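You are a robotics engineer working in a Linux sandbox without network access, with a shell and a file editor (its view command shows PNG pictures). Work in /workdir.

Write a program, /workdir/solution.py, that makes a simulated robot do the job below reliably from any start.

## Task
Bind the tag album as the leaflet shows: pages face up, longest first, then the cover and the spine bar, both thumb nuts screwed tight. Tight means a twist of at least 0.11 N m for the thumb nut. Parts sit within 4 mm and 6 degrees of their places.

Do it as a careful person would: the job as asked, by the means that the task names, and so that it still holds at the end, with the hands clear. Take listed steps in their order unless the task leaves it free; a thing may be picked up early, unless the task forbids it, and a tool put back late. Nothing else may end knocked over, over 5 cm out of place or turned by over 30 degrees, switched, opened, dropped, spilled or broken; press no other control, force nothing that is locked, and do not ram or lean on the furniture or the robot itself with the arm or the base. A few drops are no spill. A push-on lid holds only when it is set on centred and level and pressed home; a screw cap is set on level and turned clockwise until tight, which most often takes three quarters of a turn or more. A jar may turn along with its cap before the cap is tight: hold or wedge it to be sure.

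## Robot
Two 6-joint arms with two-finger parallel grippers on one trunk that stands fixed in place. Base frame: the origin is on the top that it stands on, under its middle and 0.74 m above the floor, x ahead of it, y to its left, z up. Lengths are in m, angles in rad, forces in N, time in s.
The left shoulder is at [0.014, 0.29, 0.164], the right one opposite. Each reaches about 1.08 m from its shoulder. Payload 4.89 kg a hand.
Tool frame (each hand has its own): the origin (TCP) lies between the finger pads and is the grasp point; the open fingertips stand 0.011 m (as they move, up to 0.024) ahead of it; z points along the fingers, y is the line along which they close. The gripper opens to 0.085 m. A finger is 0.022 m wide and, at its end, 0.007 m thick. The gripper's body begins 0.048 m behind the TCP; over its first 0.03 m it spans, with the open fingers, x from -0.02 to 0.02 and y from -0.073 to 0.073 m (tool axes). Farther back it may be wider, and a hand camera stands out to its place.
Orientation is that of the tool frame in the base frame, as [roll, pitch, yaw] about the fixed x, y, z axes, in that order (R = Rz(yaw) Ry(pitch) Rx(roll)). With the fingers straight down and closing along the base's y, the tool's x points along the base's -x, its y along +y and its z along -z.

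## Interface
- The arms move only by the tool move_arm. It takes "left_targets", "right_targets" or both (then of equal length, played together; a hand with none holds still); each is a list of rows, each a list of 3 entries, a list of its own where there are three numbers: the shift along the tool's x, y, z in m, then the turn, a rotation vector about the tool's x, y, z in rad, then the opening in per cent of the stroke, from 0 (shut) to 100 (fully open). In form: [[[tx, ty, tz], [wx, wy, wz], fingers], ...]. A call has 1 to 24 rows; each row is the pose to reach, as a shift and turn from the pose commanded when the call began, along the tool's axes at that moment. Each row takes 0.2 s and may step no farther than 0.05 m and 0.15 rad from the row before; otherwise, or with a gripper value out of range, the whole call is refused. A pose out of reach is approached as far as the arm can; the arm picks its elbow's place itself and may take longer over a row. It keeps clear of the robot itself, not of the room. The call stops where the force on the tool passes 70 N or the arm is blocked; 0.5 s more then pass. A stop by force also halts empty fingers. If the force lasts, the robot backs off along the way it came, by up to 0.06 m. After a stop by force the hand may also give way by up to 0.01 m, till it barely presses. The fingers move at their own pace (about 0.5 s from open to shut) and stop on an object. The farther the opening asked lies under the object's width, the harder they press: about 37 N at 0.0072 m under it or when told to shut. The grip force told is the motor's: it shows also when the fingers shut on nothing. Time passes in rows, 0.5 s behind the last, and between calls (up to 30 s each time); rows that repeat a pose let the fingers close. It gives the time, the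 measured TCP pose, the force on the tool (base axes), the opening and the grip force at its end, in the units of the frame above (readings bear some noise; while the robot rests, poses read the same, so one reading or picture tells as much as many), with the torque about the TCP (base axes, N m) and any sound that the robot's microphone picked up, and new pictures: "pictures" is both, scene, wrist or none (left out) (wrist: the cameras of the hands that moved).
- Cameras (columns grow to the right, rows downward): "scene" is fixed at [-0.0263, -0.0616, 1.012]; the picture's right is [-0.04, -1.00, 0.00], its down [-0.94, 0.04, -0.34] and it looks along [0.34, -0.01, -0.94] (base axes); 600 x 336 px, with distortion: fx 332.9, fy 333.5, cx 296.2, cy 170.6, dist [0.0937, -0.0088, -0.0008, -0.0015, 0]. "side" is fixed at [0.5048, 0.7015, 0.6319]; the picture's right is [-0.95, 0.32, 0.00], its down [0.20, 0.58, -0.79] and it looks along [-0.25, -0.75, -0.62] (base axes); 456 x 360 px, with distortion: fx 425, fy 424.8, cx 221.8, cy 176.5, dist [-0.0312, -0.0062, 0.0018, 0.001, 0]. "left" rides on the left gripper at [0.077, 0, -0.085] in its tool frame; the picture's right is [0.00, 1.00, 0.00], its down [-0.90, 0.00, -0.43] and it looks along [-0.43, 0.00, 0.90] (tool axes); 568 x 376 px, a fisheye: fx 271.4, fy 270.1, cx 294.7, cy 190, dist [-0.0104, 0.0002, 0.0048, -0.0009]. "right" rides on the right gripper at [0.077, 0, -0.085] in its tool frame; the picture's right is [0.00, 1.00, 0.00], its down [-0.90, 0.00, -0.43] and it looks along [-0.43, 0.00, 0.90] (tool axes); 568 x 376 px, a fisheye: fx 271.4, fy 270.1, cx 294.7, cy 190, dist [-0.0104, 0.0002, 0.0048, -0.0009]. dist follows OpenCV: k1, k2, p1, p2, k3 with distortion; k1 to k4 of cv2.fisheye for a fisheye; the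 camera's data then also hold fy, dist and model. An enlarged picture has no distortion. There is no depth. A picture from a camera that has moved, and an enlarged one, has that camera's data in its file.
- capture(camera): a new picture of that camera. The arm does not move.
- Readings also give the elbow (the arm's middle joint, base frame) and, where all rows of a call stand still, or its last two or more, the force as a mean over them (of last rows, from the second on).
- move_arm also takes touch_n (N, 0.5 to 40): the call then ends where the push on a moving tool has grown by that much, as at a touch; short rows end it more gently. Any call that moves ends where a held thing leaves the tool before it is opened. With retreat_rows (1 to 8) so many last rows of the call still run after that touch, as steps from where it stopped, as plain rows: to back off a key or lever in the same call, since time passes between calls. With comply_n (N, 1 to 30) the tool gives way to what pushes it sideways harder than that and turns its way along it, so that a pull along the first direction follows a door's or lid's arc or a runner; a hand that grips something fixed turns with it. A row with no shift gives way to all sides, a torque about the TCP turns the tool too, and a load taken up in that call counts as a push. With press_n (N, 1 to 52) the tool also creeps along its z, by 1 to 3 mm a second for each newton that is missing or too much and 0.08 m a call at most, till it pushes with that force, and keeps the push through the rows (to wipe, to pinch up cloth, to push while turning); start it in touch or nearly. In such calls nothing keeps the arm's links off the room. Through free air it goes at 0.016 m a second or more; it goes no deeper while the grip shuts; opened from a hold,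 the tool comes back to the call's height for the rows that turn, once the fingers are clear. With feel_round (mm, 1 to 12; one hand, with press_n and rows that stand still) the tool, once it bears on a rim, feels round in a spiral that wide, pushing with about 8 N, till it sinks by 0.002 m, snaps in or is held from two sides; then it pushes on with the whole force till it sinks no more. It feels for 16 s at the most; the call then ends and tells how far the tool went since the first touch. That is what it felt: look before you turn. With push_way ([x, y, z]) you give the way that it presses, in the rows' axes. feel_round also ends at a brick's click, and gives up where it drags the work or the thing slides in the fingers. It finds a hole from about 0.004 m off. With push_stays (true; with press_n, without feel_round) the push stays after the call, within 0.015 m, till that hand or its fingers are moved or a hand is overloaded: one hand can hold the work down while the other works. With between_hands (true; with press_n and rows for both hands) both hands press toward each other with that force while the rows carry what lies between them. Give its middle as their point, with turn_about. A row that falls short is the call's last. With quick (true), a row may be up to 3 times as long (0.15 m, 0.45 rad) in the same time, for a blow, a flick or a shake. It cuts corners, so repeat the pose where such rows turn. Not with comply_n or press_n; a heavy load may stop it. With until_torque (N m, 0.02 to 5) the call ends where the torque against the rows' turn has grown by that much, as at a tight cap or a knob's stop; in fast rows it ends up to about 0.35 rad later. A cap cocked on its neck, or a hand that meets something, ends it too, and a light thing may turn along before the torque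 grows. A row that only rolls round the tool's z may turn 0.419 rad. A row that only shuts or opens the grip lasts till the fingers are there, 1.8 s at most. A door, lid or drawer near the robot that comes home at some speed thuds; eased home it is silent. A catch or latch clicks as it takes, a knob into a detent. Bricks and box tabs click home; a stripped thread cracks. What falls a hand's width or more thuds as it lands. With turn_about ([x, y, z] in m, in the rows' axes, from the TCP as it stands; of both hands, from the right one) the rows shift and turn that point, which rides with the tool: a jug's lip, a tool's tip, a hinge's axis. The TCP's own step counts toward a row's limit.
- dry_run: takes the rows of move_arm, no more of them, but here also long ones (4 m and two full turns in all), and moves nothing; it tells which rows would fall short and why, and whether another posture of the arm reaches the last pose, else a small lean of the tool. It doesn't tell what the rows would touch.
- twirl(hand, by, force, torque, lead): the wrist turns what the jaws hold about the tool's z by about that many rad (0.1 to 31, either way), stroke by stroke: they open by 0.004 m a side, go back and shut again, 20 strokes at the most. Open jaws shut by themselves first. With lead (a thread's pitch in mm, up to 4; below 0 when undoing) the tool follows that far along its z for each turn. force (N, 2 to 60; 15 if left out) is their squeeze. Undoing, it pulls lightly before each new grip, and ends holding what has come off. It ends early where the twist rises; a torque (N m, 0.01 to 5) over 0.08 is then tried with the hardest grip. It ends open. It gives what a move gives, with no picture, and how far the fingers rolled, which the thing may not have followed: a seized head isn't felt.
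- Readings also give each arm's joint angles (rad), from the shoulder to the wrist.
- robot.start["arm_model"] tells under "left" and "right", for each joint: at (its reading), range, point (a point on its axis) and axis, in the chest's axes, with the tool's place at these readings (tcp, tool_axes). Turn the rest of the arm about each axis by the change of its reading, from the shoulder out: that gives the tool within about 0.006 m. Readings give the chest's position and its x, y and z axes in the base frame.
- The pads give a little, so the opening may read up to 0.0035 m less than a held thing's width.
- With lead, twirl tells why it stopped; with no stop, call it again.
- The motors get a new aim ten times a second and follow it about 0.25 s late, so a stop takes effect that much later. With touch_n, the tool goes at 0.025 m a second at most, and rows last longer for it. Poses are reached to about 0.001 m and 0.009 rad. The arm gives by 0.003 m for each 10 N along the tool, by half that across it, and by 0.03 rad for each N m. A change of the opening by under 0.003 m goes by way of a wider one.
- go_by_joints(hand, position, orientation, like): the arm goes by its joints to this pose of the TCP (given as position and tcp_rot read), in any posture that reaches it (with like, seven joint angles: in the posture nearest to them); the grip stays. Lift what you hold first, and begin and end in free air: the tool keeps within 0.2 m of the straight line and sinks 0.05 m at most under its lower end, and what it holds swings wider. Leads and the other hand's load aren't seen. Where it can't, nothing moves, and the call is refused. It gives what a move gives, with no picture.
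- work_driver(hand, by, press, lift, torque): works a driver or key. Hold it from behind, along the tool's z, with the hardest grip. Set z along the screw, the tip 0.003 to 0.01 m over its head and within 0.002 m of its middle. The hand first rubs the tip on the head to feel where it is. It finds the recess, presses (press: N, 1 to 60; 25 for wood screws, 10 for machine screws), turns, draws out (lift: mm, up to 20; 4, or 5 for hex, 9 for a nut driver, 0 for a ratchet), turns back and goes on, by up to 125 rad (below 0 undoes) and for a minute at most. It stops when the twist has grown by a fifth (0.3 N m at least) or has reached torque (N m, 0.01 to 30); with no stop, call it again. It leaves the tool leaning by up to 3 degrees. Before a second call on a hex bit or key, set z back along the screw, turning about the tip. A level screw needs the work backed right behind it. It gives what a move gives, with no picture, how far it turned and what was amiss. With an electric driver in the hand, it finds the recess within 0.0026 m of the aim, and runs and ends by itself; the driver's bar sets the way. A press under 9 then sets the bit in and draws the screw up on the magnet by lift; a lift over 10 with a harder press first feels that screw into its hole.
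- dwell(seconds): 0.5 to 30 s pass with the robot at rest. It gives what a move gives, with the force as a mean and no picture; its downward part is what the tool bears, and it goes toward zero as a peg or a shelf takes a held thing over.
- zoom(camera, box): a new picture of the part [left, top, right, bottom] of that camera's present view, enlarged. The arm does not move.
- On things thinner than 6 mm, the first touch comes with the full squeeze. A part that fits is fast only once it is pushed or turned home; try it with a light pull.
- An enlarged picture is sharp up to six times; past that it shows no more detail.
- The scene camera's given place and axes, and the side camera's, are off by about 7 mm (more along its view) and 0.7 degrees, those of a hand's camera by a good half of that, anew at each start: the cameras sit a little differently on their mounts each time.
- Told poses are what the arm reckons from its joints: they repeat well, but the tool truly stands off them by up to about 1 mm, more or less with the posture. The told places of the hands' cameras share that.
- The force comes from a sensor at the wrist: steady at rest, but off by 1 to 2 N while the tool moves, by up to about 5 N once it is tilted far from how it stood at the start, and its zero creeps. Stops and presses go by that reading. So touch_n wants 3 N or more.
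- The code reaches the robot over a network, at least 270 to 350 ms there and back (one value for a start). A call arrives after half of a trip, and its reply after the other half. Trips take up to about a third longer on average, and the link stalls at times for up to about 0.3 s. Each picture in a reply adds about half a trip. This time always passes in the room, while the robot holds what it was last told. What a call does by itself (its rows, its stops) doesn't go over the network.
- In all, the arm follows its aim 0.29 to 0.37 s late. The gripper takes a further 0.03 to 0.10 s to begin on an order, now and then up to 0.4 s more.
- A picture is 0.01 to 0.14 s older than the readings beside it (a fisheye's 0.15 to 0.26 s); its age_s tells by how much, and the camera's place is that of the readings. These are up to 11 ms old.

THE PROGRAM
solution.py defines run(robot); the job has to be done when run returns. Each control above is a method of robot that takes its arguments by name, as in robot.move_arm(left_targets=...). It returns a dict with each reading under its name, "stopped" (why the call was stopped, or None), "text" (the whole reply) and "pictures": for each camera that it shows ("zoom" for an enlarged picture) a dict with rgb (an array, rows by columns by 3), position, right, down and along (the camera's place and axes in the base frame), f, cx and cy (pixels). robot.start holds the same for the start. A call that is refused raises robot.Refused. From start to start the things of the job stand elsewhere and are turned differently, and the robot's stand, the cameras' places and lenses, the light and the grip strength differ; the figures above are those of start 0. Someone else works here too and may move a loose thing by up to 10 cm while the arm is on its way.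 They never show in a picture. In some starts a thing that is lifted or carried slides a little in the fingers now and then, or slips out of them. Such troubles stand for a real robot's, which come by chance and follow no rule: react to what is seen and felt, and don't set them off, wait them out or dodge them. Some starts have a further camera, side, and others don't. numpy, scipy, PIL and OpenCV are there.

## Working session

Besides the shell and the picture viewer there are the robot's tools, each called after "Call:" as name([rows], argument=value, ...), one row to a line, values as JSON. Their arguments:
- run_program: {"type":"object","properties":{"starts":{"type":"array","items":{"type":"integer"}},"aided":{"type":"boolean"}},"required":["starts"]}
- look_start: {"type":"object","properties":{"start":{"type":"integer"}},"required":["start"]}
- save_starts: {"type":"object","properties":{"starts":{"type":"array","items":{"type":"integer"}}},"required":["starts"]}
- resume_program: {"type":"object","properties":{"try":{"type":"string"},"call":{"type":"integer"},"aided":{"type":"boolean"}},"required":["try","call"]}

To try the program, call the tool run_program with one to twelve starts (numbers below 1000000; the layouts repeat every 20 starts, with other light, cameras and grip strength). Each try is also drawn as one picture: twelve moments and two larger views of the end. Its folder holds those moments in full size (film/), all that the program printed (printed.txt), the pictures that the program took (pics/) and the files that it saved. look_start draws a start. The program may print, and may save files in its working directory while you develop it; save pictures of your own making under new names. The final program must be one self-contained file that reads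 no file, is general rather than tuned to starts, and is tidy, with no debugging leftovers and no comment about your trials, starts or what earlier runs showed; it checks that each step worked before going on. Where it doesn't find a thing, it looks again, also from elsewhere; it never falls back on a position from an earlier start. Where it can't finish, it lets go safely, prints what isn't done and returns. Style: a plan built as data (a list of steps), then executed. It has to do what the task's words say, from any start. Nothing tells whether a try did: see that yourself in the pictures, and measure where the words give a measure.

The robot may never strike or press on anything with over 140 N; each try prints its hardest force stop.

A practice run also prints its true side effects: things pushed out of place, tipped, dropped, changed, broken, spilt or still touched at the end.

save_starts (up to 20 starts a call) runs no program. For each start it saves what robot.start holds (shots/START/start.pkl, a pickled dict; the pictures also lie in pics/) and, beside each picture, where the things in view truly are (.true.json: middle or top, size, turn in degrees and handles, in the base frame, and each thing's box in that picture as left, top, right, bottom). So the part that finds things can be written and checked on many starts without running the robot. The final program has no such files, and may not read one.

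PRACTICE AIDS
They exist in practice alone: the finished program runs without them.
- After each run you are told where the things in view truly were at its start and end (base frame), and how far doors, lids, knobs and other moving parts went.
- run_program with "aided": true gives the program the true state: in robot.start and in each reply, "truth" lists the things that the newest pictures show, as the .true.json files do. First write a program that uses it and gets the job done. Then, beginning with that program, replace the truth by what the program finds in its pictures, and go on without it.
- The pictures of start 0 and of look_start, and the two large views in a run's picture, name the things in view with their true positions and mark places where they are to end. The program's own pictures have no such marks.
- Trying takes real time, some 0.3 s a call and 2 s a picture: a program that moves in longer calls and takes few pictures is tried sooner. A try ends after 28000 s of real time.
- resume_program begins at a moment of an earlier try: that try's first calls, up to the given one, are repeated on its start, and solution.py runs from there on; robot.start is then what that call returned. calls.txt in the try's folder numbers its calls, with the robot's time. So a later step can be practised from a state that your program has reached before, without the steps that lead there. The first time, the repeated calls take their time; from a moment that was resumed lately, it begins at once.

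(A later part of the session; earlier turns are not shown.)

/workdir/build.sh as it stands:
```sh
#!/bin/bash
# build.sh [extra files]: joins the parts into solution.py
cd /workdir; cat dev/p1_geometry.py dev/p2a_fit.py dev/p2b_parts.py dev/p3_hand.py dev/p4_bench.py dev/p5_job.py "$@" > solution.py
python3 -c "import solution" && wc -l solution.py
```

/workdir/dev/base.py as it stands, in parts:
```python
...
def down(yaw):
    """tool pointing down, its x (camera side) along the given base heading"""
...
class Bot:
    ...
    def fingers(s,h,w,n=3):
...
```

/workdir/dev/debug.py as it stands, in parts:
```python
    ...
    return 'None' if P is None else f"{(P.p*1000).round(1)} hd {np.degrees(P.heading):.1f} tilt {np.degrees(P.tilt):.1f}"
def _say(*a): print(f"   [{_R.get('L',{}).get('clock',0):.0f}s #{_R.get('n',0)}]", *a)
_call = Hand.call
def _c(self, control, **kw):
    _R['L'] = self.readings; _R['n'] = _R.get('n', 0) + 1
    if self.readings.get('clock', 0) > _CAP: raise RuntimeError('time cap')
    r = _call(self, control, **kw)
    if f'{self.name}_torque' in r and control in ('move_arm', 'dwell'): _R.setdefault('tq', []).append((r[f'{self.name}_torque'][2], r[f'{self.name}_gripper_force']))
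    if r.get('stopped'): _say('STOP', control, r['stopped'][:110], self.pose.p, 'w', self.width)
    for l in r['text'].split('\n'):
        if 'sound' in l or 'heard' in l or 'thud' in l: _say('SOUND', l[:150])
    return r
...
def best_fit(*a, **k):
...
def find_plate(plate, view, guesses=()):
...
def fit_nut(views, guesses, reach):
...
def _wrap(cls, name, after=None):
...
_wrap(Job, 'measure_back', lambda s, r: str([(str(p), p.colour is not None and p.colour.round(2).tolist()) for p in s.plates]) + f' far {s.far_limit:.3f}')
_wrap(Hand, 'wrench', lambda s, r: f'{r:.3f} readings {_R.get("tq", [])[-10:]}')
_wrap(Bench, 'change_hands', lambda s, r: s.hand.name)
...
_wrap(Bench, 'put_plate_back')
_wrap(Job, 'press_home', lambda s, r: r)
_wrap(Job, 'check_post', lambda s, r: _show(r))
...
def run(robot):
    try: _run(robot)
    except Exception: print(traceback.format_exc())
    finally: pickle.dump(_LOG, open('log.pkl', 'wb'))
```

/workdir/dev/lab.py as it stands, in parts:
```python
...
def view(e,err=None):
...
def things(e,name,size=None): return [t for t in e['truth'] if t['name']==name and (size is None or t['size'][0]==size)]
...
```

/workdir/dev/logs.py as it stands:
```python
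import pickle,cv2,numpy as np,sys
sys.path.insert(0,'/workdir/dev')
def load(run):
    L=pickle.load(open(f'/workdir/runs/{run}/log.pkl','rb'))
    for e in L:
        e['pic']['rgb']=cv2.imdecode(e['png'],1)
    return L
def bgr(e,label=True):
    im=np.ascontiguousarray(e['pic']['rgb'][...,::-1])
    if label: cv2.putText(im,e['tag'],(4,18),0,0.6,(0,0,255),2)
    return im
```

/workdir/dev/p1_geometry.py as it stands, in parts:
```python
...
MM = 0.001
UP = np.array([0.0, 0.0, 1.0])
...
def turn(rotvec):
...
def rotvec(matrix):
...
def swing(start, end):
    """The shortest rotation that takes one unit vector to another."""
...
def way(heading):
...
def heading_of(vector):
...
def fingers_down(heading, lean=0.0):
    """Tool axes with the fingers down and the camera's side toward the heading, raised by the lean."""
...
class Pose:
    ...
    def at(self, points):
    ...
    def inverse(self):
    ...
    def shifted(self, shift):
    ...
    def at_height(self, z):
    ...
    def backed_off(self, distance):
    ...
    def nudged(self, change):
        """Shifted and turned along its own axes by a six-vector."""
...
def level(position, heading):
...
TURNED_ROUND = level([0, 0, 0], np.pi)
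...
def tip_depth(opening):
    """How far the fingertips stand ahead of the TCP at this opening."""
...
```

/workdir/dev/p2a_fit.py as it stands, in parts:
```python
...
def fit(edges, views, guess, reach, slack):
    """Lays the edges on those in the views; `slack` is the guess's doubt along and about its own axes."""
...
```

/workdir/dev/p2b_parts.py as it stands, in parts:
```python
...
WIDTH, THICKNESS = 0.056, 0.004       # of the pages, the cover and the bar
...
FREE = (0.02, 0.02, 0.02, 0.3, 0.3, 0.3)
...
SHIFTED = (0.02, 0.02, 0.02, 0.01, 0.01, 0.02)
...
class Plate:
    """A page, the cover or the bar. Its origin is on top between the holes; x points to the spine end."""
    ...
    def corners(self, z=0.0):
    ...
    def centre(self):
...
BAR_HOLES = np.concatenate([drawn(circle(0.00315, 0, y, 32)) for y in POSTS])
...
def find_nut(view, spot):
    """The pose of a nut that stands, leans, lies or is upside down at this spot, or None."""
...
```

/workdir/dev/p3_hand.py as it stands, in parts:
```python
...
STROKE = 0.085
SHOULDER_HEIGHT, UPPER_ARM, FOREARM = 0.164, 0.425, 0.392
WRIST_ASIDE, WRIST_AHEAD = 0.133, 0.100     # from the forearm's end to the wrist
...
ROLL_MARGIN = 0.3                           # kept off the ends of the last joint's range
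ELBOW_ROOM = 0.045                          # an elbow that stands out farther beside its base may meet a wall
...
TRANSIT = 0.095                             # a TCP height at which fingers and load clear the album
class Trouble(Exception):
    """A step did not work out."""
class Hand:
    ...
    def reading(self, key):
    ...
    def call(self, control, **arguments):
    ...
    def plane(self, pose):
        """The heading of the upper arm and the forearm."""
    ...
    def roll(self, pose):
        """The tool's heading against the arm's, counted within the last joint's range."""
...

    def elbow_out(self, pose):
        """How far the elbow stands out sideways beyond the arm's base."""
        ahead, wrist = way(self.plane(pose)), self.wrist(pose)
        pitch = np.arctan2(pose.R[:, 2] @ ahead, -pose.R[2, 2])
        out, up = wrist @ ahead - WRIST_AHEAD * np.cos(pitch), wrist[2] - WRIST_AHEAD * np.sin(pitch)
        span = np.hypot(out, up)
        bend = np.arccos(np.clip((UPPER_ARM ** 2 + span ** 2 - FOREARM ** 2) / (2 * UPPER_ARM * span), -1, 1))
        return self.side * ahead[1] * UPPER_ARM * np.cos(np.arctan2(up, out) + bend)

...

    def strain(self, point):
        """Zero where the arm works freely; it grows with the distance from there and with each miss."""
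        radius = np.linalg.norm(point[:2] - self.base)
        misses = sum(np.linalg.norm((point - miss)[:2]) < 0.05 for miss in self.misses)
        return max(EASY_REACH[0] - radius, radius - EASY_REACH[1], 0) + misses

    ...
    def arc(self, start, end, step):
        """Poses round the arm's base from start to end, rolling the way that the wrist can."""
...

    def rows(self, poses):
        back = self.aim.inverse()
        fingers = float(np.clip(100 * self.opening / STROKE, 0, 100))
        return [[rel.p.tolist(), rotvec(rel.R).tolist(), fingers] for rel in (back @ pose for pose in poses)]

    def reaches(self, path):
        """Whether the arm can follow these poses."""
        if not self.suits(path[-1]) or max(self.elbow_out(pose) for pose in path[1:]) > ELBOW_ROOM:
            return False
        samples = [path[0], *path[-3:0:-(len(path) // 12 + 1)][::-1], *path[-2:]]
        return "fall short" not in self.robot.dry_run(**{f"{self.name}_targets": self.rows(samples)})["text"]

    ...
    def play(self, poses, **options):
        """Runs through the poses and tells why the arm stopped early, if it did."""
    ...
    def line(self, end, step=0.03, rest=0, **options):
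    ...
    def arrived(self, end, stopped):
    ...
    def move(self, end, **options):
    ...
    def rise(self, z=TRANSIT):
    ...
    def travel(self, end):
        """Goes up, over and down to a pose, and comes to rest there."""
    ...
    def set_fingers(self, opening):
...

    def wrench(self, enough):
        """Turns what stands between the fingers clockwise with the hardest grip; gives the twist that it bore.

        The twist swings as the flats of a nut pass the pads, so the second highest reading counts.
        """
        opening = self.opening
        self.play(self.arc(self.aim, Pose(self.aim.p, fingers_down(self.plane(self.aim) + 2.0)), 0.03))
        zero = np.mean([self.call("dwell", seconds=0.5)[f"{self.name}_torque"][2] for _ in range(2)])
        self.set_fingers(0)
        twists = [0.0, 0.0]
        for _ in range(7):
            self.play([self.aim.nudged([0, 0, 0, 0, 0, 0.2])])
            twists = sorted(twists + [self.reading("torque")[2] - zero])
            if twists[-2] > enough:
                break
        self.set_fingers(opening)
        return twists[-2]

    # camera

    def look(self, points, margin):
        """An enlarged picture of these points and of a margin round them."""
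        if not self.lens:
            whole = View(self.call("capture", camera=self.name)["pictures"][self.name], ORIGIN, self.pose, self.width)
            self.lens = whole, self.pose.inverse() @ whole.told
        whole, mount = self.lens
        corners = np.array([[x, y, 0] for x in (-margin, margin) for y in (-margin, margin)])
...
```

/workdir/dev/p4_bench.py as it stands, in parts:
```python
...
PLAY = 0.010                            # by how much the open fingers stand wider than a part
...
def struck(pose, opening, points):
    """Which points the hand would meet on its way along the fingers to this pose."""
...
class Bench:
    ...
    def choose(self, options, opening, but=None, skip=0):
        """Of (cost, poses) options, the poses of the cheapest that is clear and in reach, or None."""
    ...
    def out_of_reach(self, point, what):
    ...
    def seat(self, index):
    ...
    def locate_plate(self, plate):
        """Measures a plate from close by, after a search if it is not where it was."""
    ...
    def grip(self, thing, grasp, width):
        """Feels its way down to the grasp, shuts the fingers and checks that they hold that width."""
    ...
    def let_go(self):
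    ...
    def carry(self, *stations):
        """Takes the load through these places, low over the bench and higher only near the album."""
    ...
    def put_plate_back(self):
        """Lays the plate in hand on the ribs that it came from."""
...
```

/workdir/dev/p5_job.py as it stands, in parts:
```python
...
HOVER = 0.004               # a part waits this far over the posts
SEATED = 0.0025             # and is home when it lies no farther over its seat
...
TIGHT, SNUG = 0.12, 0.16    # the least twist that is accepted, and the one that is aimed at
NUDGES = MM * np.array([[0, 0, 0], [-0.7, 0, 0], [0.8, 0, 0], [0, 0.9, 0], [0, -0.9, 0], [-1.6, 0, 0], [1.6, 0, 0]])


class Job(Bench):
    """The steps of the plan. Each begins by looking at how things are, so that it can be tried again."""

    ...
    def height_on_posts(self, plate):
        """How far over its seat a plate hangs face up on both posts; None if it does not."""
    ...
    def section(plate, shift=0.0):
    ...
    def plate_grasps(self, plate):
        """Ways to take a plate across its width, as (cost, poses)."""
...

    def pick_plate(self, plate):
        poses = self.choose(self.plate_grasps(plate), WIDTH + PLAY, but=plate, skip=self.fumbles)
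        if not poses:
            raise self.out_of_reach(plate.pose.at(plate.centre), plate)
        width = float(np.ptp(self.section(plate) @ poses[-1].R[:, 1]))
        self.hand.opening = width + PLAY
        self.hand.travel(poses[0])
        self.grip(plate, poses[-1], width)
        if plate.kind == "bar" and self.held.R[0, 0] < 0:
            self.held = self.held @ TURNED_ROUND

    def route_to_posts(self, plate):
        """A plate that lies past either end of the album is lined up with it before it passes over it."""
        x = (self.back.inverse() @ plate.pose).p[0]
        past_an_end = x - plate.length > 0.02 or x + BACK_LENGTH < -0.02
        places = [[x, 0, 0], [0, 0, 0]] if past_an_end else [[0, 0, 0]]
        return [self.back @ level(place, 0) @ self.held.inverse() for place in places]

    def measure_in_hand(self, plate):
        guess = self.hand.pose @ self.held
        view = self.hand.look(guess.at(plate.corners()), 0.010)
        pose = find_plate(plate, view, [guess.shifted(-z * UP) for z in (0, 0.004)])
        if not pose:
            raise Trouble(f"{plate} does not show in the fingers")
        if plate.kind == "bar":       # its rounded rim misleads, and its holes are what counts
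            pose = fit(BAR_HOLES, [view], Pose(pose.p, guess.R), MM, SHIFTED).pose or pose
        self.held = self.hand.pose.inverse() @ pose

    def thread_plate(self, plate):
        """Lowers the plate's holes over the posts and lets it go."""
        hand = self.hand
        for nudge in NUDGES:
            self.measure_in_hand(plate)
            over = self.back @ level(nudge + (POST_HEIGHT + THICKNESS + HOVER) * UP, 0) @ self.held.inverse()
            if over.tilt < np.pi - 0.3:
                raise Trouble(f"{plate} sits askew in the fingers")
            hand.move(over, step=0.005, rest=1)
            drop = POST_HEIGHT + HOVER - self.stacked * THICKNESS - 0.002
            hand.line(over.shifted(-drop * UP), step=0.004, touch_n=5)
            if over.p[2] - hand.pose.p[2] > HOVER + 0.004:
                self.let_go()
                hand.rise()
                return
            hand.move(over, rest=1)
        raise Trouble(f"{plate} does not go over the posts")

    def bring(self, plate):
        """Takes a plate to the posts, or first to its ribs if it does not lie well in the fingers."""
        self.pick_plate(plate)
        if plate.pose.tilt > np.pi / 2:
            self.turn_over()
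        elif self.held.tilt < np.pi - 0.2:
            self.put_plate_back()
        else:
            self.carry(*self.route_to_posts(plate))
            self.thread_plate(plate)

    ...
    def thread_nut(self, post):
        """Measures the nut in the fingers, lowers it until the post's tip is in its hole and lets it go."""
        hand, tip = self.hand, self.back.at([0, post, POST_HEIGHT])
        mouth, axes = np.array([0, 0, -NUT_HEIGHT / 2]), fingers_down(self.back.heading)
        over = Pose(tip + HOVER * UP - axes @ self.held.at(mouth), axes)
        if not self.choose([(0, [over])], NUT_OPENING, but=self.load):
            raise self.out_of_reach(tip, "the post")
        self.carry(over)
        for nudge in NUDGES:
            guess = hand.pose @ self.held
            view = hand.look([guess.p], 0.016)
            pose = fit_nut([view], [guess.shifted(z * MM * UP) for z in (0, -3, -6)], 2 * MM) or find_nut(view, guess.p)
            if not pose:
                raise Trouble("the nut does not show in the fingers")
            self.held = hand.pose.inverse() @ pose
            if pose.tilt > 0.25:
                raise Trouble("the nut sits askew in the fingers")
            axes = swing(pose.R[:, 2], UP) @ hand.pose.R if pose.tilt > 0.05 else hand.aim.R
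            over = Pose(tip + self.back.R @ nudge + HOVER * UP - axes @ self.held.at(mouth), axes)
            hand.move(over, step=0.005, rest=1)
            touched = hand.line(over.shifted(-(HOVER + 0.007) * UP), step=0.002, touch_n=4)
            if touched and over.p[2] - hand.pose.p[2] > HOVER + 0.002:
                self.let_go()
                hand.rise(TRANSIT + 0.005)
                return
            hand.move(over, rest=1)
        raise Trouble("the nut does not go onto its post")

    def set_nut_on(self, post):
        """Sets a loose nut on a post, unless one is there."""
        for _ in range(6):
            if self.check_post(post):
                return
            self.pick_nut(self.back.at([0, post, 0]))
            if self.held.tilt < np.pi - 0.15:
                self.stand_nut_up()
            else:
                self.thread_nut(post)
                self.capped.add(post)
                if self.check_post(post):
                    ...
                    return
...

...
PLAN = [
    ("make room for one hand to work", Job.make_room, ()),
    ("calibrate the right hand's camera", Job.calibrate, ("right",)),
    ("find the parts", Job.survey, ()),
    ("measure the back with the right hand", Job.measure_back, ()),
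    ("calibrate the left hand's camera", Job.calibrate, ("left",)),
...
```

```bash
cd /workdir && python3 - <<'E'
s=open('dev/p3_hand.py').read()
old=s[s.index("    def rows(self, poses):"):s.index("    def reaches(self, path):")]
new='''    def rows(self, poses):
        """The rows for these poses; a turn that passes a half turn is counted on."""
        back, spin, rows = self.aim.inverse(), np.zeros(3), []
        for pose in (back @ pose for pose in poses):
            short = rotvec(pose.R)
            long = short * (1 - 2 * np.pi / (np.linalg.norm(short) + 1e-12))
            spin = long if np.linalg.norm(long - spin) < np.linalg.norm(short - spin) else short
            rows.append([pose.p.tolist(), spin.tolist(), float(np.clip(100 * self.opening / STROKE, 0, 100))])
        return rows

'''
s=s.replace(old,new)
open('dev/p3_hand.py','w').write(s)
E
cat > dev/x_exp.py <<'E'

def run(robot):
    np.set_printoptions(precision=4, suppress=True, linewidth=200)
    job = Job(robot); h = job.hand; S = h.readings
    def tr(name):
        h.look([np.array([0.33, 0.16, 0.05])], 0.03)
        return [(t['centre'], t['yaw'], t['tilt']) for t in S['truth'] if t['name'] in name]
    def st(tag): print(tag, (h.pose.p*1000).round(1), h.reading('ft_force'), h.width)
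    if S['clock'] < 400:
        back = level([0.3253, 0.1666, 0.0128], np.radians(89.9))
        h.opening = 0.002
        press = Pose(back.at([-0.012, 0, 0.028]) + tip_depth(0)*UP, fingers_down(back.heading))
        h.travel(press.at_height(TRANSIT))
        h.line(press.shifted(-MM*UP), step=0.004, touch_n=6); st('touch')
        for r in (1, 2, 3):
            a = h.aim
            ring = [a.nudged([r*MM*np.cos(t), r*MM*np.sin(t), 0, 0, 0, 0]) for t in np.arange(8)*np.pi/4] + [a]
            h.play(ring, press_n=6); st(f'ring {r}')
            if h.pose.p[2] < press.p[2] + 0.0025: break
        h.rise()
        print(tr(('album cover', 'album back')))
    else:
        h.opening = 0.018 - 0.0065
        h.move(h.aim.shifted(np.array([-0.0015, 0.003, 0])), step=0.005, rest=1); st('over')
        print(tr(('thumb nut', 'album back')))
        h.line(h.aim.shifted(-0.011*UP), step=0.002, touch_n=4); st('touch')
        print(tr(('thumb nut', 'album back')))
        for k in range(2):
            h.play([h.aim]*2, press_n=8, feel_round=4); st('felt'); print(S['text'][:700])
            h.aim = h.pose
            print(tr(('thumb nut', 'album back')))
        h.set_fingers(0.028); h.rise(0.1)
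        print(tr(('thumb nut', 'album back')))
E
./build.sh dev/x_exp.py; sed -n '209,213p;385,389p' runs/016_start6/calls.txt
```

```text
1587 solution.py
209 324.6 s move_arm
210 326.0 s move_arm
211 326.3 s zoom
212 328.6 s move_arm
213 331.2 s move_arm
385 590.7 s move_arm
386 594.5 s move_arm
387 594.9 s zoom
388 596.5 s move_arm
389 598.5 s move_arm
```

Call:
resume_program(try="016_start6", call=211, aided=true)

```text
start 6: the program crashed; ended at 342 s after 6 calls; force stops 0; side effects: none; picture: runs/018_start6/film.png
truly, at the start (base frame, m): album page middle [0.255, -0.12, 0.019], turned -90.0 degrees; album page middle [0.355, 0.31, 0.019], turned -90.0 degrees; album page middle [0.455, -0.12, 0.019], turned -90.0 degrees; album page middle [0.255, 0.31, 0.019], turned -90.0 degrees; album page middle [0.355, -0.12, 0.019], turned -90.0 degrees; album page middle [0.455, 0.31, 0.019], turned -90.0 degrees; album cover middle [0.44, 0.095, 0.019], turned -90.0 degrees; spine bar middle [0.245, 0.145, 0.019], turned 0.0 degrees; thumb nut middle [0.156, 0.169, 0.007], turned -85.0 degrees; thumb nut middle [0.185, -0.011, 0.01], turned -40.0 degrees; green paper pad middle [0.635, -0.25, 0.008], turned -90.0 degrees; tag album leaflet middle [0.62, 0.095, 0.133], turned -90.0 degrees; orange paper pad middle [0.635, -0.42, 0.013], turned -89.0 degrees; tag album board middle [0.355, 0.095, 0.009], turned -90.0 degrees; white paper pad middle [0.635, 0.44, 0.015], turned -91.0 degrees; album back middle [0.325, 0.095, 0.031], turned -90.0 degrees
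truly, at the end (base frame, m): album page middle [0.325, 0.101, 0.016], turned -90.0 degrees; album page middle [0.325, 0.106, 0.02], turned -90.0 degrees; album page middle [0.325, 0.111, 0.024], turned -90.0 degrees; album page middle [0.325, 0.116, 0.028], turned -90.0 degrees; album page middle [0.325, 0.121, 0.032], turned -90.0 degrees; album page middle [0.325, 0.126, 0.036], turned -90.0 degrees; album cover middle [0.325, 0.131, 0.044], turned -90.0 degrees; spine bar middle [0.245, 0.145, 0.019], turned 0.0 degrees; thumb nut middle [0.156, 0.169, 0.007], turned -85.0 degrees; thumb nut middle [0.185, -0.011, 0.01], turned -40.0 degrees; album back middle [0.325, 0.096, 0.031], turned -90.0 degrees; tag album board middle [0.355, 0.095, 0.009], turned -90.0 degrees; tag album leaflet middle [0.62, 0.095, 0.133], turned -90.0 degrees; white paper pad middle [0.635, 0.44, 0.015], turned -91.0 degrees
touch [325.5 155.2  72.6] [-1.6 -0.8  2.1] 0.0022
ring 1 [325.5 155.2  72.4] [-3.  -0.4  8.2] 0.0011
ring 2 [325.2 154.7  72.4] [-2.2  0.3  6.1] 0.0011
ring 3 [325.6 155.   72.2] [-0.1  0.   6.2] 0.0
Traceback (most recent call last):
  File "solution.py", line 1574, in run
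    h.rise()
    ~~~~~~^^
  File "solution.py", line 743, in rise
    self.move(self.aim.at_height(z))
    ~~~~~~~~~^^^^^^^^^^^^^^^^^^^^^^^
  File "solution.py", line 739, in move
    self.arrived(end, self.line(end, **options))
    ~~~~~~~~~~~~^^^^^^^^^^^^^^^^^^^^^^^^^^^^^^^^
  File "solution.py", line 736, in arrived
    raise Trouble(f"the {self.name} hand did not get to {end.p.round(3)}: {stopped or 'out of reach'}")
<run_path>.Trouble: the right hand did not get to [0.326 0.155 0.095]: stopped in row 1 (right hand): the held thing left the tool; the commanded pose is now the measured one
```

Call:
resume_program(try="016_start6", call=387, aided=true)

```text
start 6: the program ran to its end; ended at 628 s after 12 calls; force stops 0; side effects: none; picture: runs/019_start6/film.png
truly, at the start (base frame, m): album page middle [0.255, -0.12, 0.019], turned -90.0 degrees; album page middle [0.355, 0.31, 0.019], turned -90.0 degrees; album page middle [0.455, -0.12, 0.019], turned -90.0 degrees; album page middle [0.255, 0.31, 0.019], turned -90.0 degrees; album page middle [0.355, -0.12, 0.019], turned -90.0 degrees; album page middle [0.455, 0.31, 0.019], turned -90.0 degrees; album cover middle [0.44, 0.095, 0.019], turned -90.0 degrees; spine bar middle [0.245, 0.145, 0.019], turned 0.0 degrees; thumb nut middle [0.156, 0.169, 0.007], turned -85.0 degrees; thumb nut middle [0.185, -0.011, 0.01], turned -40.0 degrees; green paper pad middle [0.635, -0.25, 0.008], turned -90.0 degrees; tag album leaflet middle [0.62, 0.095, 0.133], turned -90.0 degrees; orange paper pad middle [0.635, -0.42, 0.013], turned -89.0 degrees; tag album board middle [0.355, 0.095, 0.009], turned -90.0 degrees; white paper pad middle [0.635, 0.44, 0.015], turned -91.0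 degrees; album back middle [0.325, 0.095, 0.031], turned -90.0 degrees
truly, at the end (base frame, m): album page middle [0.332, 0.094, 0.018], turned -84.0 degrees; album page middle [0.332, 0.1, 0.022], turned -84.0 degrees; album page middle [0.331, 0.105, 0.026], turned -84.0 degrees; album page middle [0.331, 0.11, 0.03], turned -84.0 degrees; album page middle [0.33, 0.115, 0.034], turned -84.0 degrees; album page middle [0.33, 0.12, 0.037], turned -84.0 degrees; album cover middle [0.331, 0.125, 0.041], turned -83.0 degrees; spine bar middle [0.326, 0.163, 0.044], turned -85.0 degrees; thumb nut middle [0.156, 0.169, 0.007], turned -85.0 degrees; thumb nut middle [0.344, 0.165, 0.058], turned -67.0 degrees; album back middle [0.333, 0.09, 0.034], turned -84.0 degrees; tag album board middle [0.355, 0.095, 0.009], turned -90.0 degrees; tag album leaflet middle [0.62, 0.095, 0.133], turned -90.0 degrees; white paper pad middle [0.635, 0.44, 0.015], turned -91.0 degrees
over [341.7 170.4  84.9] [ 0.2 -0.6 -0.6] 0.0178
[([0.156, 0.169, 0.007], -85.0, 0), ([0.342, 0.167, 0.065], -63.0, 0), ([0.326, 0.095, 0.031], -90.0, 0)]
touch [341.8 170.2  80.5] [-0.2 -0.7  0.6] 0.0178
[([0.156, 0.169, 0.007], -85.0, 0), ([0.342, 0.167, 0.061], -63.0, 0), ([0.326, 0.095, 0.031], -90.0, 0)]
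felt [342.2 170.8  75.5] [-0.7  0.5  0.6] 0.0178
clock: 605.3
left_position: [0.451, 0.1992, 0.5495]
left_tcp_rot: [3.138, 0.0, -3.14]
left_ft_force: [0.3, -0.4, -0.2]
left_mean force: [0.82, -0.45, -0.18]
left_torque: [0.06, 0.02, 0.03]
left_width: 0.0659
left_gripper_force: 0.1
left_joint angles: [0.213, -0.016, 0.0, 1.044, 1.026, 1.574, 0.215]
left_elbow: [0.0523, 0.4149, 0.5891]
right_position: [0.3422, 0.1708, 0.0755]
right_tcp_rot: [3.136, -0.005, 1.571]
right_ft_force: [-0.7, 0.5, 0.6]
right_mean force: [0.03, -0.14, 6.57]
right_torque: [0.08, 0.0, -0.05]
right_width: 0.0178
right_gripper_force: 17.9
right_joint angles: [0.918, 0.522, 0.0, 1.632, 2.161, 1.571, 2.489]
right_elbow: [0.1831, -0.248, 0.5332]
right joints allow a turn ab
[([0.156, 0.169, 0.007], -85.0, 0), ([0.343, 0.168, 0.058], -68.0, 0), ([0.325, 0.095, 0.031], -90.0, 0)]
felt [343.4 167.9  71.1] [-2.1  2.   6.6] 0.0178
clock: 623.4
left_position: [0.4509, 0.1992, 0.5496]
left_tcp_rot: [3.138, 0.0, -3.14]
left_ft_force: [0.9, -0.5, -0.1]
left_mean force: [0.45, -0.56, -0.1]
left_torque: [0.07, 0.13, 0.02]
left_width: 0.0659
left_gripper_force: 0.2
left_joint angles: [0.213, -0.016, 0.0, 1.044, 1.026, 1.574, 0.215]
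left_elbow: [0.0523, 0.4149, 0.5891]
right_position: [0.3434, 0.1679, 0.0711]
right_tcp_rot: [3.141, -0.007, 1.611]
right_ft_force: [-2.1, 2.0, 6.6]
right_mean force: [-0.56, -0.64, 7.47]
right_torque: [0.1, 0.02, -0.05]
right_width: 0.0178
right_gripper_force: 17.6
right_joint angles: [0.913, 0.524, 0.0, 1.642, 2.171, 1.567, 2.443]
right_elbow: [0.1842, -0.2481, 0.5319]
right joints allow a turn 
[([0.156, 0.169, 0.007], -85.0, 0), ([0.344, 0.165, 0.058], -67.0, 2), ([0.333, 0.09, 0.034], -84.0, 2)]
[([0.156, 0.169, 0.007], -85.0, 0), ([0.344, 0.165, 0.058], -67.0, 2), ([0.333, 0.09, 0.034], -84.0, 2)]
```

```bash
cd /workdir && cat > dev/x_exp.py <<'E'

def run(robot):
    np.set_printoptions(precision=4, suppress=True, linewidth=200)
    job = Job(robot); h = job.hand; S = h.readings
    def tr(name=('album cover', 'album back')):
        h.look([np.array([0.33, 0.16, 0.05])], 0.03)
        return [(t['centre'], t['yaw'], t['tilt']) for t in S['truth'] if t['name'] in name]
    def st(tag): print(tag, (h.pose.p*1000).round(1), h.reading('ft_force'), h.width, tr())
    back = level([0.3253, 0.1666, 0.0128], np.radians(89.9))
    st('start')
    h.opening = 0.066
    g = Pose(back.at([-0.008, 0, 0.028 - 0.008]) + tip_depth(0.056)*UP, fingers_down(back.heading))
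    h.travel(g.at_height(TRANSIT))
    h.line(g, step=0.004, touch_n=5); st('down')
    h.set_fingers(0.0495); st('squeezed')
    h.set_fingers(0.066); st('released')
    g = g.shifted(0.010*UP)
    h.line(g); h.set_fingers(0.0495); st('regrip')
    for r in (0.7, 1.5):
        a = h.aim
        ring = [a.nudged([r*MM*np.cos(t), r*MM*np.sin(t), 0, 0, 0, 0]) for t in np.arange(8)*np.pi/4] + [a]
        h.play(ring, press_n=4); st(f'ring {r}')
    h.set_fingers(0.066); st('released')
E
./build.sh dev/x_exp.py; for s in 1 6 10 17; do echo == $s; grep -E "let_go" runs/016_start$s/printed.txt | head -9 | awk '{print}' | sed -E 's/.*tcp \[([^]]*)\].*held \[([^]]*)\].*/\1 | \2/' | awk '{printf "%.1f ", $3-$7}'; echo; done
```

```text
1577 solution.py
== 1
48.3 29.7 32.9 38.7 49.1 46.2 50.2 22.4 52.6 
== 6
21.9 37.7 31.9 35.7 40.0 44.2 48.0 19.5 19.5 
== 10
23.3 29.1 32.4 35.3 48.0 44.1 48.9 52.2 57.3 
== 17
24.5 29.2 36.1 36.2 41.5 49.2 50.0 53.0 14.5 
```

Call:
resume_program(try="016_start6", call=211, aided=true)

```text
start 6: the program ran to its end; ended at 350 s after 18 calls; force stops 0; side effects: none; picture: runs/020_start6/film.png
truly, at the start (base frame, m): album page middle [0.255, -0.12, 0.019], turned -90.0 degrees; album page middle [0.355, 0.31, 0.019], turned -90.0 degrees; album page middle [0.455, -0.12, 0.019], turned -90.0 degrees; album page middle [0.255, 0.31, 0.019], turned -90.0 degrees; album page middle [0.355, -0.12, 0.019], turned -90.0 degrees; album page middle [0.455, 0.31, 0.019], turned -90.0 degrees; album cover middle [0.44, 0.095, 0.019], turned -90.0 degrees; spine bar middle [0.245, 0.145, 0.019], turned 0.0 degrees; thumb nut middle [0.156, 0.169, 0.007], turned -85.0 degrees; thumb nut middle [0.185, -0.011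, 0.01], turned -40.0 degrees; green paper pad middle [0.635, -0.25, 0.008], turned -90.0 degrees; tag album leaflet middle [0.62, 0.095, 0.133], turned -90.0 degrees; orange paper pad middle [0.635, -0.42, 0.013], turned -89.0 degrees; tag album board middle [0.355, 0.095, 0.009], turned -90.0 degrees; white paper pad middle [0.635, 0.44, 0.015], turned -91.0 degrees; album back middle [0.325, 0.095, 0.031], turned -90.0 degrees
truly, at the end (base frame, m): album page middle [0.326, 0.101, 0.016], turned -90.0 degrees; album page middle [0.326, 0.106, 0.02], turned -90.0 degrees; album page middle [0.326, 0.111, 0.024], turned -90.0 degrees; album page middle [0.326, 0.116, 0.028], turned -90.0 degrees; album page middle [0.326, 0.121, 0.032], turned -90.0 degrees; album page middle [0.325, 0.125, 0.036], turned -90.0 degrees; album cover middle [0.326, 0.13, 0.04], turned -90.0 degrees; spine bar middle [0.245, 0.145, 0.019], turned 0.0 degrees; thumb nut middle [0.156, 0.169, 0.007], turned -85.0 degrees; thumb nut middle [0.185, -0.011, 0.01], turned -40.0 degrees; album back middle [0.326, 0.095, 0.031], turned -90.0 degrees; tag album board middle [0.355, 0.095, 0.009], turned -90.0 degrees; tag album leaflet middle [0.62, 0.095, 0.133], turned -90.0 degrees; white paper pad middle [0.635, 0.44, 0.015], turned -91.0 degrees
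start [324.7 111.6  95.2] [-0.7  0.1  0.4] 0.0659 [([0.326, 0.13, 0.044], -90.0, 5), ([0.326, 0.095, 0.031], -90.0, 0)]
down [325.2 158.8  52.1] [-0.3 -0.2  0.8] 0.0655 [([0.326, 0.13, 0.044], -90.0, 5), ([0.326, 0.095, 0.031], -90.0, 0)]
squeezed [325.2 158.8  52.3] [-1.  -0.1  0.7] 0.0559 [([0.326, 0.13, 0.044], -90.0, 5), ([0.326, 0.095, 0.031], -90.0, 0)]
released [325.3 158.8  52.3] [-1.2 -0.2  0.5] 0.0662 [([0.326, 0.13, 0.04], -90.0, 0), ([0.326, 0.095, 0.031], -90.0, 0)]
regrip [325.5 158.6  62.2] [-0.6  0.   0.5] 0.0496 [([0.326, 0.13, 0.04], -90.0, 0), ([0.326, 0.095, 0.031], -90.0, 0)]
ring 0.7 [325.2 158.2  62. ] [-0.8 -0.7  2.9] 0.0496 [([0.326, 0.13, 0.04], -90.0, 0), ([0.326, 0.095, 0.031], -90.0, 0)]
ring 1.5 [325.2 158.2  62. ] [-2.  -0.2  3.5] 0.0496 [([0.325, 0.13, 0.04], -90.0, 0), ([0.325, 0.095, 0.031], -90.0, 0)]
released [325.  158.2  60.8] [-0.7 -0.2  0.2] 0.0662 [([0.326, 0.13, 0.04], -90.0, 0), ([0.326, 0.095, 0.031], -90.0, 0)]
```

```bash
cd /workdir && for s in 1 6 10 17; do echo == $s; grep -E " grip tcp" runs/016_start$s/printed.txt | sed -E 's/.* w ([0-9.]+) F ([0-9.]+).*/\1:\2/' | tr '\n' ' '; echo; grep -B1 "press_home True" runs/016_start$s/printed.txt | head -1 | sed -E 's/.*(\[0[^]]*\]).*/\1/'; grep "measure_back" -A0 runs/016_start$s/printed.txt | head -0; done; cat > /tmp/t3.py <<'E'
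exec(open('dev/lab.py').read())
bar=Plate("bar", 0.0197, lip=0.00985)
for s in (1,6,10,17):
    L=load(f'016_start{s}')
    for e in L:
        if 'measure_in_hand' in e['tag']:
            t=things(e,'spine bar')
            if t and t[0]['centre'][2]>0.05:
                v=view(e,Pose(*e['err']))
                g=v.tool@Pose(np.array([0,0,0.0093]),turn([np.pi,0,0]))
                true=np.array(t[0]['centre'])+[0,0,0.002]
                out=[]
                for dx in (0,0.0015,-0.0015):
                    gs=[g.shifted([dx,dx,-z]) for z in (0,0.004)]
                    m=best_fit(bar.edges,[v],gs,2*MM,FREE)
                    h=fit(BAR_HOLES,[v],Pose(m.pose.p,g.R),MM,SHIFTED)
                    out.append(f"{m.support:.2f} {((m.pose.p-true)*1000).round(1)} -> {h.support:.2f} {((h.pose.p-true)*1000).round(1)}")
                print(s,e['tag'][:3],' | '.join(out))
E
python3 /tmp/t3.py
```

```text
== 1
0.056:20.8 0.056:20.1 0.056:19.9 0.056:20.0 0.056:19.7 0.056:21.2 0.056:19.9 0.056:24.9 0.056:25.2 0.0176:26.0 0.018:25.8 
   [380s #251] pic51 the bar [324.7 168.4  45. ] hd -90.5 tilt 3.6 sup 0.90 err [-1.2  0.3 -1. ] true yaw -90.0 tilt 0
== 6
0.0559:19.0 0.0559:19.1 0.0555:19.0 0.0559:19.4 0.0555:19.1 0.0559:18.6 0.0555:18.9 0.0559:21.7 0.0559:21.8 0.0559:21.5 0.017:17.9 0.0178:18.7 
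   [524s #333] pic66 the bar [325.1 167.2  43.3] hd -90.7 tilt 5.3 sup 0.87 err [ 0.2 -0.9 -2.7] true yaw -90.0 tilt 0
== 10
0.056:24.1 0.056:24.2 0.0556:24.6 0.056:24.1 0.0556:24.0 0.056:24.3 0.0556:23.6 0.056:24.6 0.018:24.8 0.0176:25.5 0.0176:24.7 
   [333s #218] pic48 the bar [325.1 169.8  44.6] hd -90.1 tilt 6.1 sup 0.84 err [ 0.2  0.6 -1.4] true yaw -90.0 tilt 0
== 17
0.0559:25.5 0.0559:24.9 0.0559:25.9 0.0559:25.2 0.0559:25.3 0.0559:25.7 0.0559:25.5 0.0559:29.5 0.0179:30.0 0.0179:29.6 0.0179:29.5 0.0177:25.7 
   [351s #230] pic49 the bar [325.9  68.2  46.4] hd 89.0 tilt 4.5 sup 0.86 err [-0.1  0.   0.4] true yaw 90.0 tilt 0
1 47  0.84 [-1.2 -0.6 -0.2] -> 0.91 [-1.2  0.9  1.2] | 0.60 [-1.1  0.8 -0.7] -> 0.91 [-1.2  0.9  1.2] | 0.84 [-1.2 -0.6 -0.2] -> 0.91 [-1.2  0.9  1.2]
1 50  0.85 [-1.1 -1.1 -0.9] -> 0.90 [-1.1  0.4  0.4] | 0.55 [0.2 4.3 3.4] -> 0.90 [-1.1  0.4  0.4] | 0.85 [-1.1 -1.1 -0.9] -> 0.90 [-1.1  0.4  0.4]
6 59  0.84 [-0.7 -1.7 -2.5] -> 0.90 [-0.9 -0.8 -1.2] | 0.65 [-0.7 -0.7 -2.9] -> 0.90 [-0.9 -0.8 -1.2] | 0.86 [-0.7 -2.1 -2.6] -> 0.90 [-0.9 -0.8 -1.2]
6 62  0.65 [-0.4 -1.3 -2.2] -> 0.91 [-0.7 -1.3 -0.4] | 0.66 [-0.4 -1.3 -2.1] -> 0.91 [-0.7 -1.3 -0.4] | 0.86 [-0.5 -2.7 -1.8] -> 0.90 [-0.7 -1.4 -0.4]
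6 65  0.85 [-0.2 -2.6 -2.4] -> 0.92 [-0.4 -1.3 -1. ] | 0.84 [-0.2 -2.2 -2.4] -> 0.92 [-0.4 -1.3 -1. ] | 0.85 [-0.2 -2.6 -2.4] -> 0.92 [-0.4 -1.3 -1. ]
10 47  0.81 [ 0.4 -0.9 -1.5] -> 0.83 [ 0.6  0.2 -0.6] | 0.78 [ 0.4 -0.5 -1.5] -> 0.87 [ 0.5  0.4 -0.4] | 0.81 [ 0.4 -0.9 -1.5] -> 0.83 [ 0.6  0.2 -0.6]
17 48  0.87 [-0.1 -1.4 -0.2] -> 0.89 [-0.1  0.1  1.4] | 0.85 [-0.1 -1.  -0.1] -> 0.89 [-0.1  0.1  1.4] | 0.87 [-0.1 -1.4 -0.2] -> 0.89 [-0.1  0.1  1.4]
```

```bash
cd /workdir && python3 - <<'E'
import re
def sub(path, start, end, new):
    s=open(path).read(); i=s.index(start); j=s.index(end,i)
    open(path,'w').write(s[:i]+new+s[j:])
def rep(path, old, new):
    s=open(path).read(); assert s.count(old)==1,(old,s.count(old)); open(path,'w').write(s.replace(old,new))
H='dev/p3_hand.py'; J='dev/p5_job.py'; B='dev/p4_bench.py'
sub(H,"    def elbow_out(self, pose):","    def strain(self, point):",'''    def has_room(self, pose):
        """Whether the elbow keeps in beside the arm's base, and the forearm's end well over the bench."""
        ahead, wrist = way(self.plane(pose)), self.wrist(pose)
        pitch = np.arctan2(pose.R[:, 2] @ ahead, -pose.R[2, 2])
        out, up = wrist @ ahead - WRIST_AHEAD * np.cos(pitch), wrist[2] - WRIST_AHEAD * np.sin(pitch)
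        span = np.hypot(out, up)
        bend = np.arccos(np.clip((UPPER_ARM ** 2 + span ** 2 - FOREARM ** 2) / (2 * UPPER_ARM * span), -1, 1))
        elbow_out = self.side * ahead[1] * UPPER_ARM * np.cos(np.arctan2(up, out) + bend)
        return elbow_out < ELBOW_ROOM and SHOULDER_HEIGHT + up > 0.11

    def suits(self, pose):
        return ROLL_MARGIN < self.roll(pose) < 2 * np.pi - ROLL_MARGIN and self.has_room(pose)

''')
rep(H,"if not self.suits(path[-1]) or max(self.elbow_out(pose) for pose in path[1:]) > ELBOW_ROOM:","if not self.suits(path[-1]) or not all(map(self.has_room, path[1:])):")
rep(H,"path[-3:0:-(len(path) // 12 + 1)]","path[-3:0:-(len(path) // 20 + 1)]")
sub(H,"    def wrench(self, enough):","    # camera",'''    def wrench(self, enough):
        """Turns what stands between the fingers clockwise with the hardest grip; gives the twist that it bore.

        The twist swings as the flats of a nut pass the pads, and a single high reading counts for less.
        """
        opening = self.opening
        self.play(self.arc(self.aim, Pose(self.aim.p, fingers_down(self.plane(self.aim) + 2.0)), 0.03))
        zero = np.mean([self.call("dwell", seconds=0.5)[f"{self.name}_torque"][2] for _ in range(3)])
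        self.set_fingers(0)
        highest = borne = 0.0
        for _ in range(12):
            self.play([self.aim.nudged([0, 0, 0, 0, 0, 0.12])])
            twist = self.reading("torque")[2] - zero
            highest, borne = max(highest, twist), max(borne, min(highest, twist), twist - 0.04)
            if borne > enough:
                break
        self.set_fingers(opening)
        return borne

''')
sub(J,"    def pick_plate(self, plate):","    def route_to_posts",'''    def pick_plate(self, plate, options):
        """Grips a plate in the best of these ways, and gives the poses that are to follow."""
        poses = self.choose(options, WIDTH + PLAY, but=plate, skip=self.fumbles)
        if not poses:
            raise self.out_of_reach(plate.pose.at(plate.centre), plate)
        approach, grasp, *onward = poses
        width = float(np.ptp(self.section(plate) @ grasp.R[:, 1]))
        self.hand.opening = width + PLAY
        self.hand.travel(approach)
        self.grip(plate, grasp, width)
        if plate.kind == "bar" and self.held.R[0, 0] < 0:
            self.held = self.held @ TURNED_ROUND
        return onward

''')
sub(J,"    def measure_in_hand(self, plate):","    def thread_plate",'''    def measure_in_hand(self, plate):
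        guess = self.hand.pose @ self.held
        view = self.hand.look(guess.at(plate.corners()), 0.010)
        guesses = [guess.shifted(-z * UP) for z in (0, 0.004)]
        pose = find_plate(plate, view, guesses)
        if plate.kind == "bar":       # its rounded rim misleads, and its holes are what counts
            match = best_fit(BAR_HOLES, [view], guesses + ([Pose(pose.p, guess.R)] if pose else []), 2 * MM, SHIFTED)
            pose = match.pose if match.support > 0.65 else None
        if not pose:
            raise Trouble(f"{plate} does not show in the fingers")
        self.held = self.hand.pose.inverse() @ pose

''')
sub(J,"    def bring(self, plate):","    # nuts",'''    def turning_path(self, plate, end):
        """The poses that take a plate by one end, swing it past the upright and lay it over on its ribs."""
        along, arm = way(heading_of(end * plate.pose.R[:, 0])), plate.length - 0.013
        start = plate.pose.at(plate.centre) + (plate.length / 2 - arm) * along

        def tool(pivot, lean):
            return Pose(pivot, fingers_down(heading_of(-along), lean)).backed_off(tip_depth(WIDTH) - 0.006)

        path = [tool(start, -0.4).backed_off(0.04), tool(start, -0.4)]
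        for angle in np.linspace(0, np.pi - STEEP, TURNING_ROWS):
            height = 0.012 + arm * np.sin(min(angle, np.pi / 2))
            path.append(tool(start + height * UP - 0.01 * angle * along, angle - 0.4))
        for share in np.linspace(1, 0, TURNING_ROWS):
            forward = arm * (np.cos(share * STEEP) - np.cos(STEEP)) + 0.03 * (1 - share ** 3) - 0.01 * (np.pi - STEEP)
            height = max(arm * np.sin(share * STEEP) - RIB_HEIGHT - THICKNESS / 2, 0.003)
            path.append(tool(start + height * UP + forward * along, share * (np.pi - STEEP - 0.4)))
        return path

    def turn_over(self, plate):
        """Turns a plate like the page of a book: its free end rests on the board while it pivots in the fingers."""
        hand, obstacles = self.hand, self.obstacles(but=plate)
        paths = [self.turning_path(plate, end) for end in (1, -1)]
        path = self.pick_plate(plate, [(sum(struck(pose, WIDTH + PLAY, obstacles).any() for pose in path), path)
                                       for path in paths])
        raising, laying = path[:TURNING_ROWS], path[TURNING_ROWS:]
        hand.arrived(raising[-1], hand.play(raising + raising[-1:]))
        hand.line(laying[0].shifted(-0.006 * UP), step=0.003, touch_n=3)
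        offset = np.clip(hand.pose.p[2] - laying[0].p[2], -0.006, 0.012) * UP
        hand.play([pose.shifted(share * offset) for pose, share in zip(laying, np.linspace(1, 0, TURNING_ROWS))])
        self.let_go()
        hand.rise()
        plate.pose = plate.home

    def bring(self, plate):
        """Takes a plate to the posts, or first to its ribs if it is face down or lies badly in the fingers."""
        off = (plate.home.inverse() @ plate.pose).at(plate.centre) - plate.centre
        in_line = abs(plate.pose.R[:, 0] @ plate.home.R[:, 0]) > 0.98
        if plate.pose.tilt > np.pi - 0.1 and in_line and np.linalg.norm(off) < 0.015:
            self.turn_over(plate)
            return
        self.pick_plate(plate, self.plate_grasps(plate))
        if self.held.tilt < np.pi - 0.2:
            self.put_plate_back()
        else:
            self.carry(*self.route_to_posts(plate))
            self.thread_plate(plate)

    def settle(self, plate, alone):
        """Frees a plate that hangs on the posts: squares it up with the pile, or grips it alone and shakes it down."""
        hand, x = self.hand, max(plate.centre[0], -0.016)
        tips = plate.pose.at([x, 0, -THICKNESS]) if alone else self.seat(self.stacked).at([x, 0, -2 * THICKNESS])
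        grasp = Pose(tips + tip_depth(WIDTH) * UP, fingers_down(self.back.heading))
        hand.opening = WIDTH + PLAY
        hand.travel(grasp.at_height(TRANSIT))
        hand.line(grasp, step=0.004, touch_n=4)
        hand.set_fingers(WIDTH - 0.0065)
        if alone:
            hand.play([hand.aim.shifted(nudge) for nudge in AROUND], press_n=3)
        hand.set_fingers(WIDTH + PLAY)
        hand.rise()

    def feel_top(self, x):
        """The height at which the fingertips meet the album at this place on its middle line."""
        hand = self.hand
        hand.opening = 0.006
        press = Pose(self.seat(self.stacked).at([x, 0, tip_depth(0)]), fingers_down(self.back.heading))
        hand.travel(press.at_height(TRANSIT))
        hand.line(press.shifted(-2 * THICKNESS * UP), step=0.003, touch_n=5)
        height = hand.pose.p[2]
        hand.rise()
        return height

    def seated(self, plate, height):
        """The bar is too small to show a gap beneath it, so its step over the cover is felt."""
        if plate.kind == "bar":
            return abs(self.feel_top(0) - self.feel_top(-0.025) - THICKNESS) < 1.3 * MM
        return height < SEATED

    def stack(self, index):
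        plate = self.plates[index]
        for round_number in range(8):
            self.locate_plate(plate)
            height = self.height_on_posts(plate)
            if height is None:
                self.bring(plate)
            elif self.seated(plate, height):
                self.stacked = index + 1
                return
            else:
                self.settle(plate, alone=round_number % 3 == 2)
        raise Trouble(f"{plate} does not come to lie on its seat")

''')
sub(J,"        for nudge in NUDGES:\n            guess = hand.pose @ self.held\n            view = hand.look([guess.p]","    def set_nut_on",'''        guess = hand.pose @ self.held
        view = hand.look([guess.p], 0.016)
        pose = fit_nut([view], [guess.shifted(z * MM * UP) for z in (0, -3, -6)], 2 * MM) or find_nut(view, guess.p)
        if not pose:
            raise Trouble("the nut does not show in the fingers")
        self.held = hand.pose.inverse() @ pose
        if pose.tilt > 0.25:
            raise Trouble("the nut sits askew in the fingers")
        axes = swing(pose.R[:, 2], UP) @ hand.pose.R if pose.tilt > 0.05 else hand.aim.R
        over = Pose(tip + HOVER * UP - axes @ self.held.at(mouth), axes)
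        hand.move(over, step=0.005, rest=1)
        hand.line(over.shifted(-(HOVER + 0.007) * UP), step=0.002, touch_n=4)
        if over.p[2] - hand.pose.p[2] < HOVER + 1.5 * MM:
            self.feel_for_hole(over.at_height(hand.pose.p[2]))
        self.let_go()
        hand.rise(TRANSIT + 0.005)

    def feel_for_hole(self, first):
        """Tries places round the first touch until the nut sinks. It is barely lifted, as it may have caught."""
        hand = self.hand
        for nudge in AROUND:
            raised = first.shifted(nudge + 1.2 * MM * UP)
            hand.play([hand.aim.at_height(raised.p[2]), raised])
            hand.line(raised.shifted(-0.006 * UP), step=0.002, touch_n=4)
            if hand.pose.p[2] < first.p[2] - 1.5 * MM:
                return

''')
rep(J,'''[1.6, 0, 0]])
''','''[1.6, 0, 0]])
AROUND = [1.3 * MM * way(heading) for heading in np.arange(6) * np.pi / 3] + [np.zeros(3)]
STEEP, TURNING_ROWS = 1.4, 16       # a plate that is turned over is stood on the board at this angle
RIB_HEIGHT = 0.009
''')
# debug
D='dev/debug.py'
rep(D,'''def _say(*a): print(f"   [{_R.get('L',{}).get('clock',0):.0f}s #{_R.get('n',0)}]", *a)''',
'''import builtins
_DBG = []
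def _say(*a): _DBG.append(f"[{_R.get('L',{}).get('clock',0):.0f}s #{_R.get('n',0)}] " + ' '.join(map(str, a)))
def print(t):
    _say(t)
    if not t.startswith('done'): builtins.print(_DBG[-1][:160] if 'Traceback' not in t else t[-600:])''')
rep(D,"    finally: pickle.dump(_LOG, open('log.pkl', 'wb'))","    finally: pickle.dump(_LOG, open('log.pkl', 'wb')); open('dbg.txt', 'w').write('\\n'.join(_DBG)); builtins.print('last:', _DBG[-1][:100])")
rep(D,"_wrap(Job, 'press_home', lambda s, r: r)","_wrap(Job, 'feel_top', lambda s, r: r)\n_wrap(Job, 'settle')\n_wrap(Job, 'turn_over')\n_wrap(Job, 'feel_for_hole')")
rep(D,"r['stopped'][:110]","r['stopped'][:110].replace('the force on the tool changed by as much as was asked; the commanded pose now', 'TOUCH')")
rep(D,'_R.get("tq", [])[-10:]','[t for t, f in _R.get("tq", [])[-16:]]} F {_R["tq"][-2][1]')
E
cat > dev/x_flip.py <<'E'

_CAP = 420
PLAN[4:] = []
def _flip(job, i):
    job.use_hand_at = lambda *a: None
    plate = job.plates[i]
    for k in range(2):
        job.locate_plate(plate)
        job.turn_over(plate)
    job.locate_plate(plate)
PLAN += [(f'flip {i}', _flip, (i,)) for i in (4, 6, 1)]
ATTEMPTS = 2
E
./build.sh dev/debug.py dev/x_flip.py
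```

```text
1725 solution.py
```

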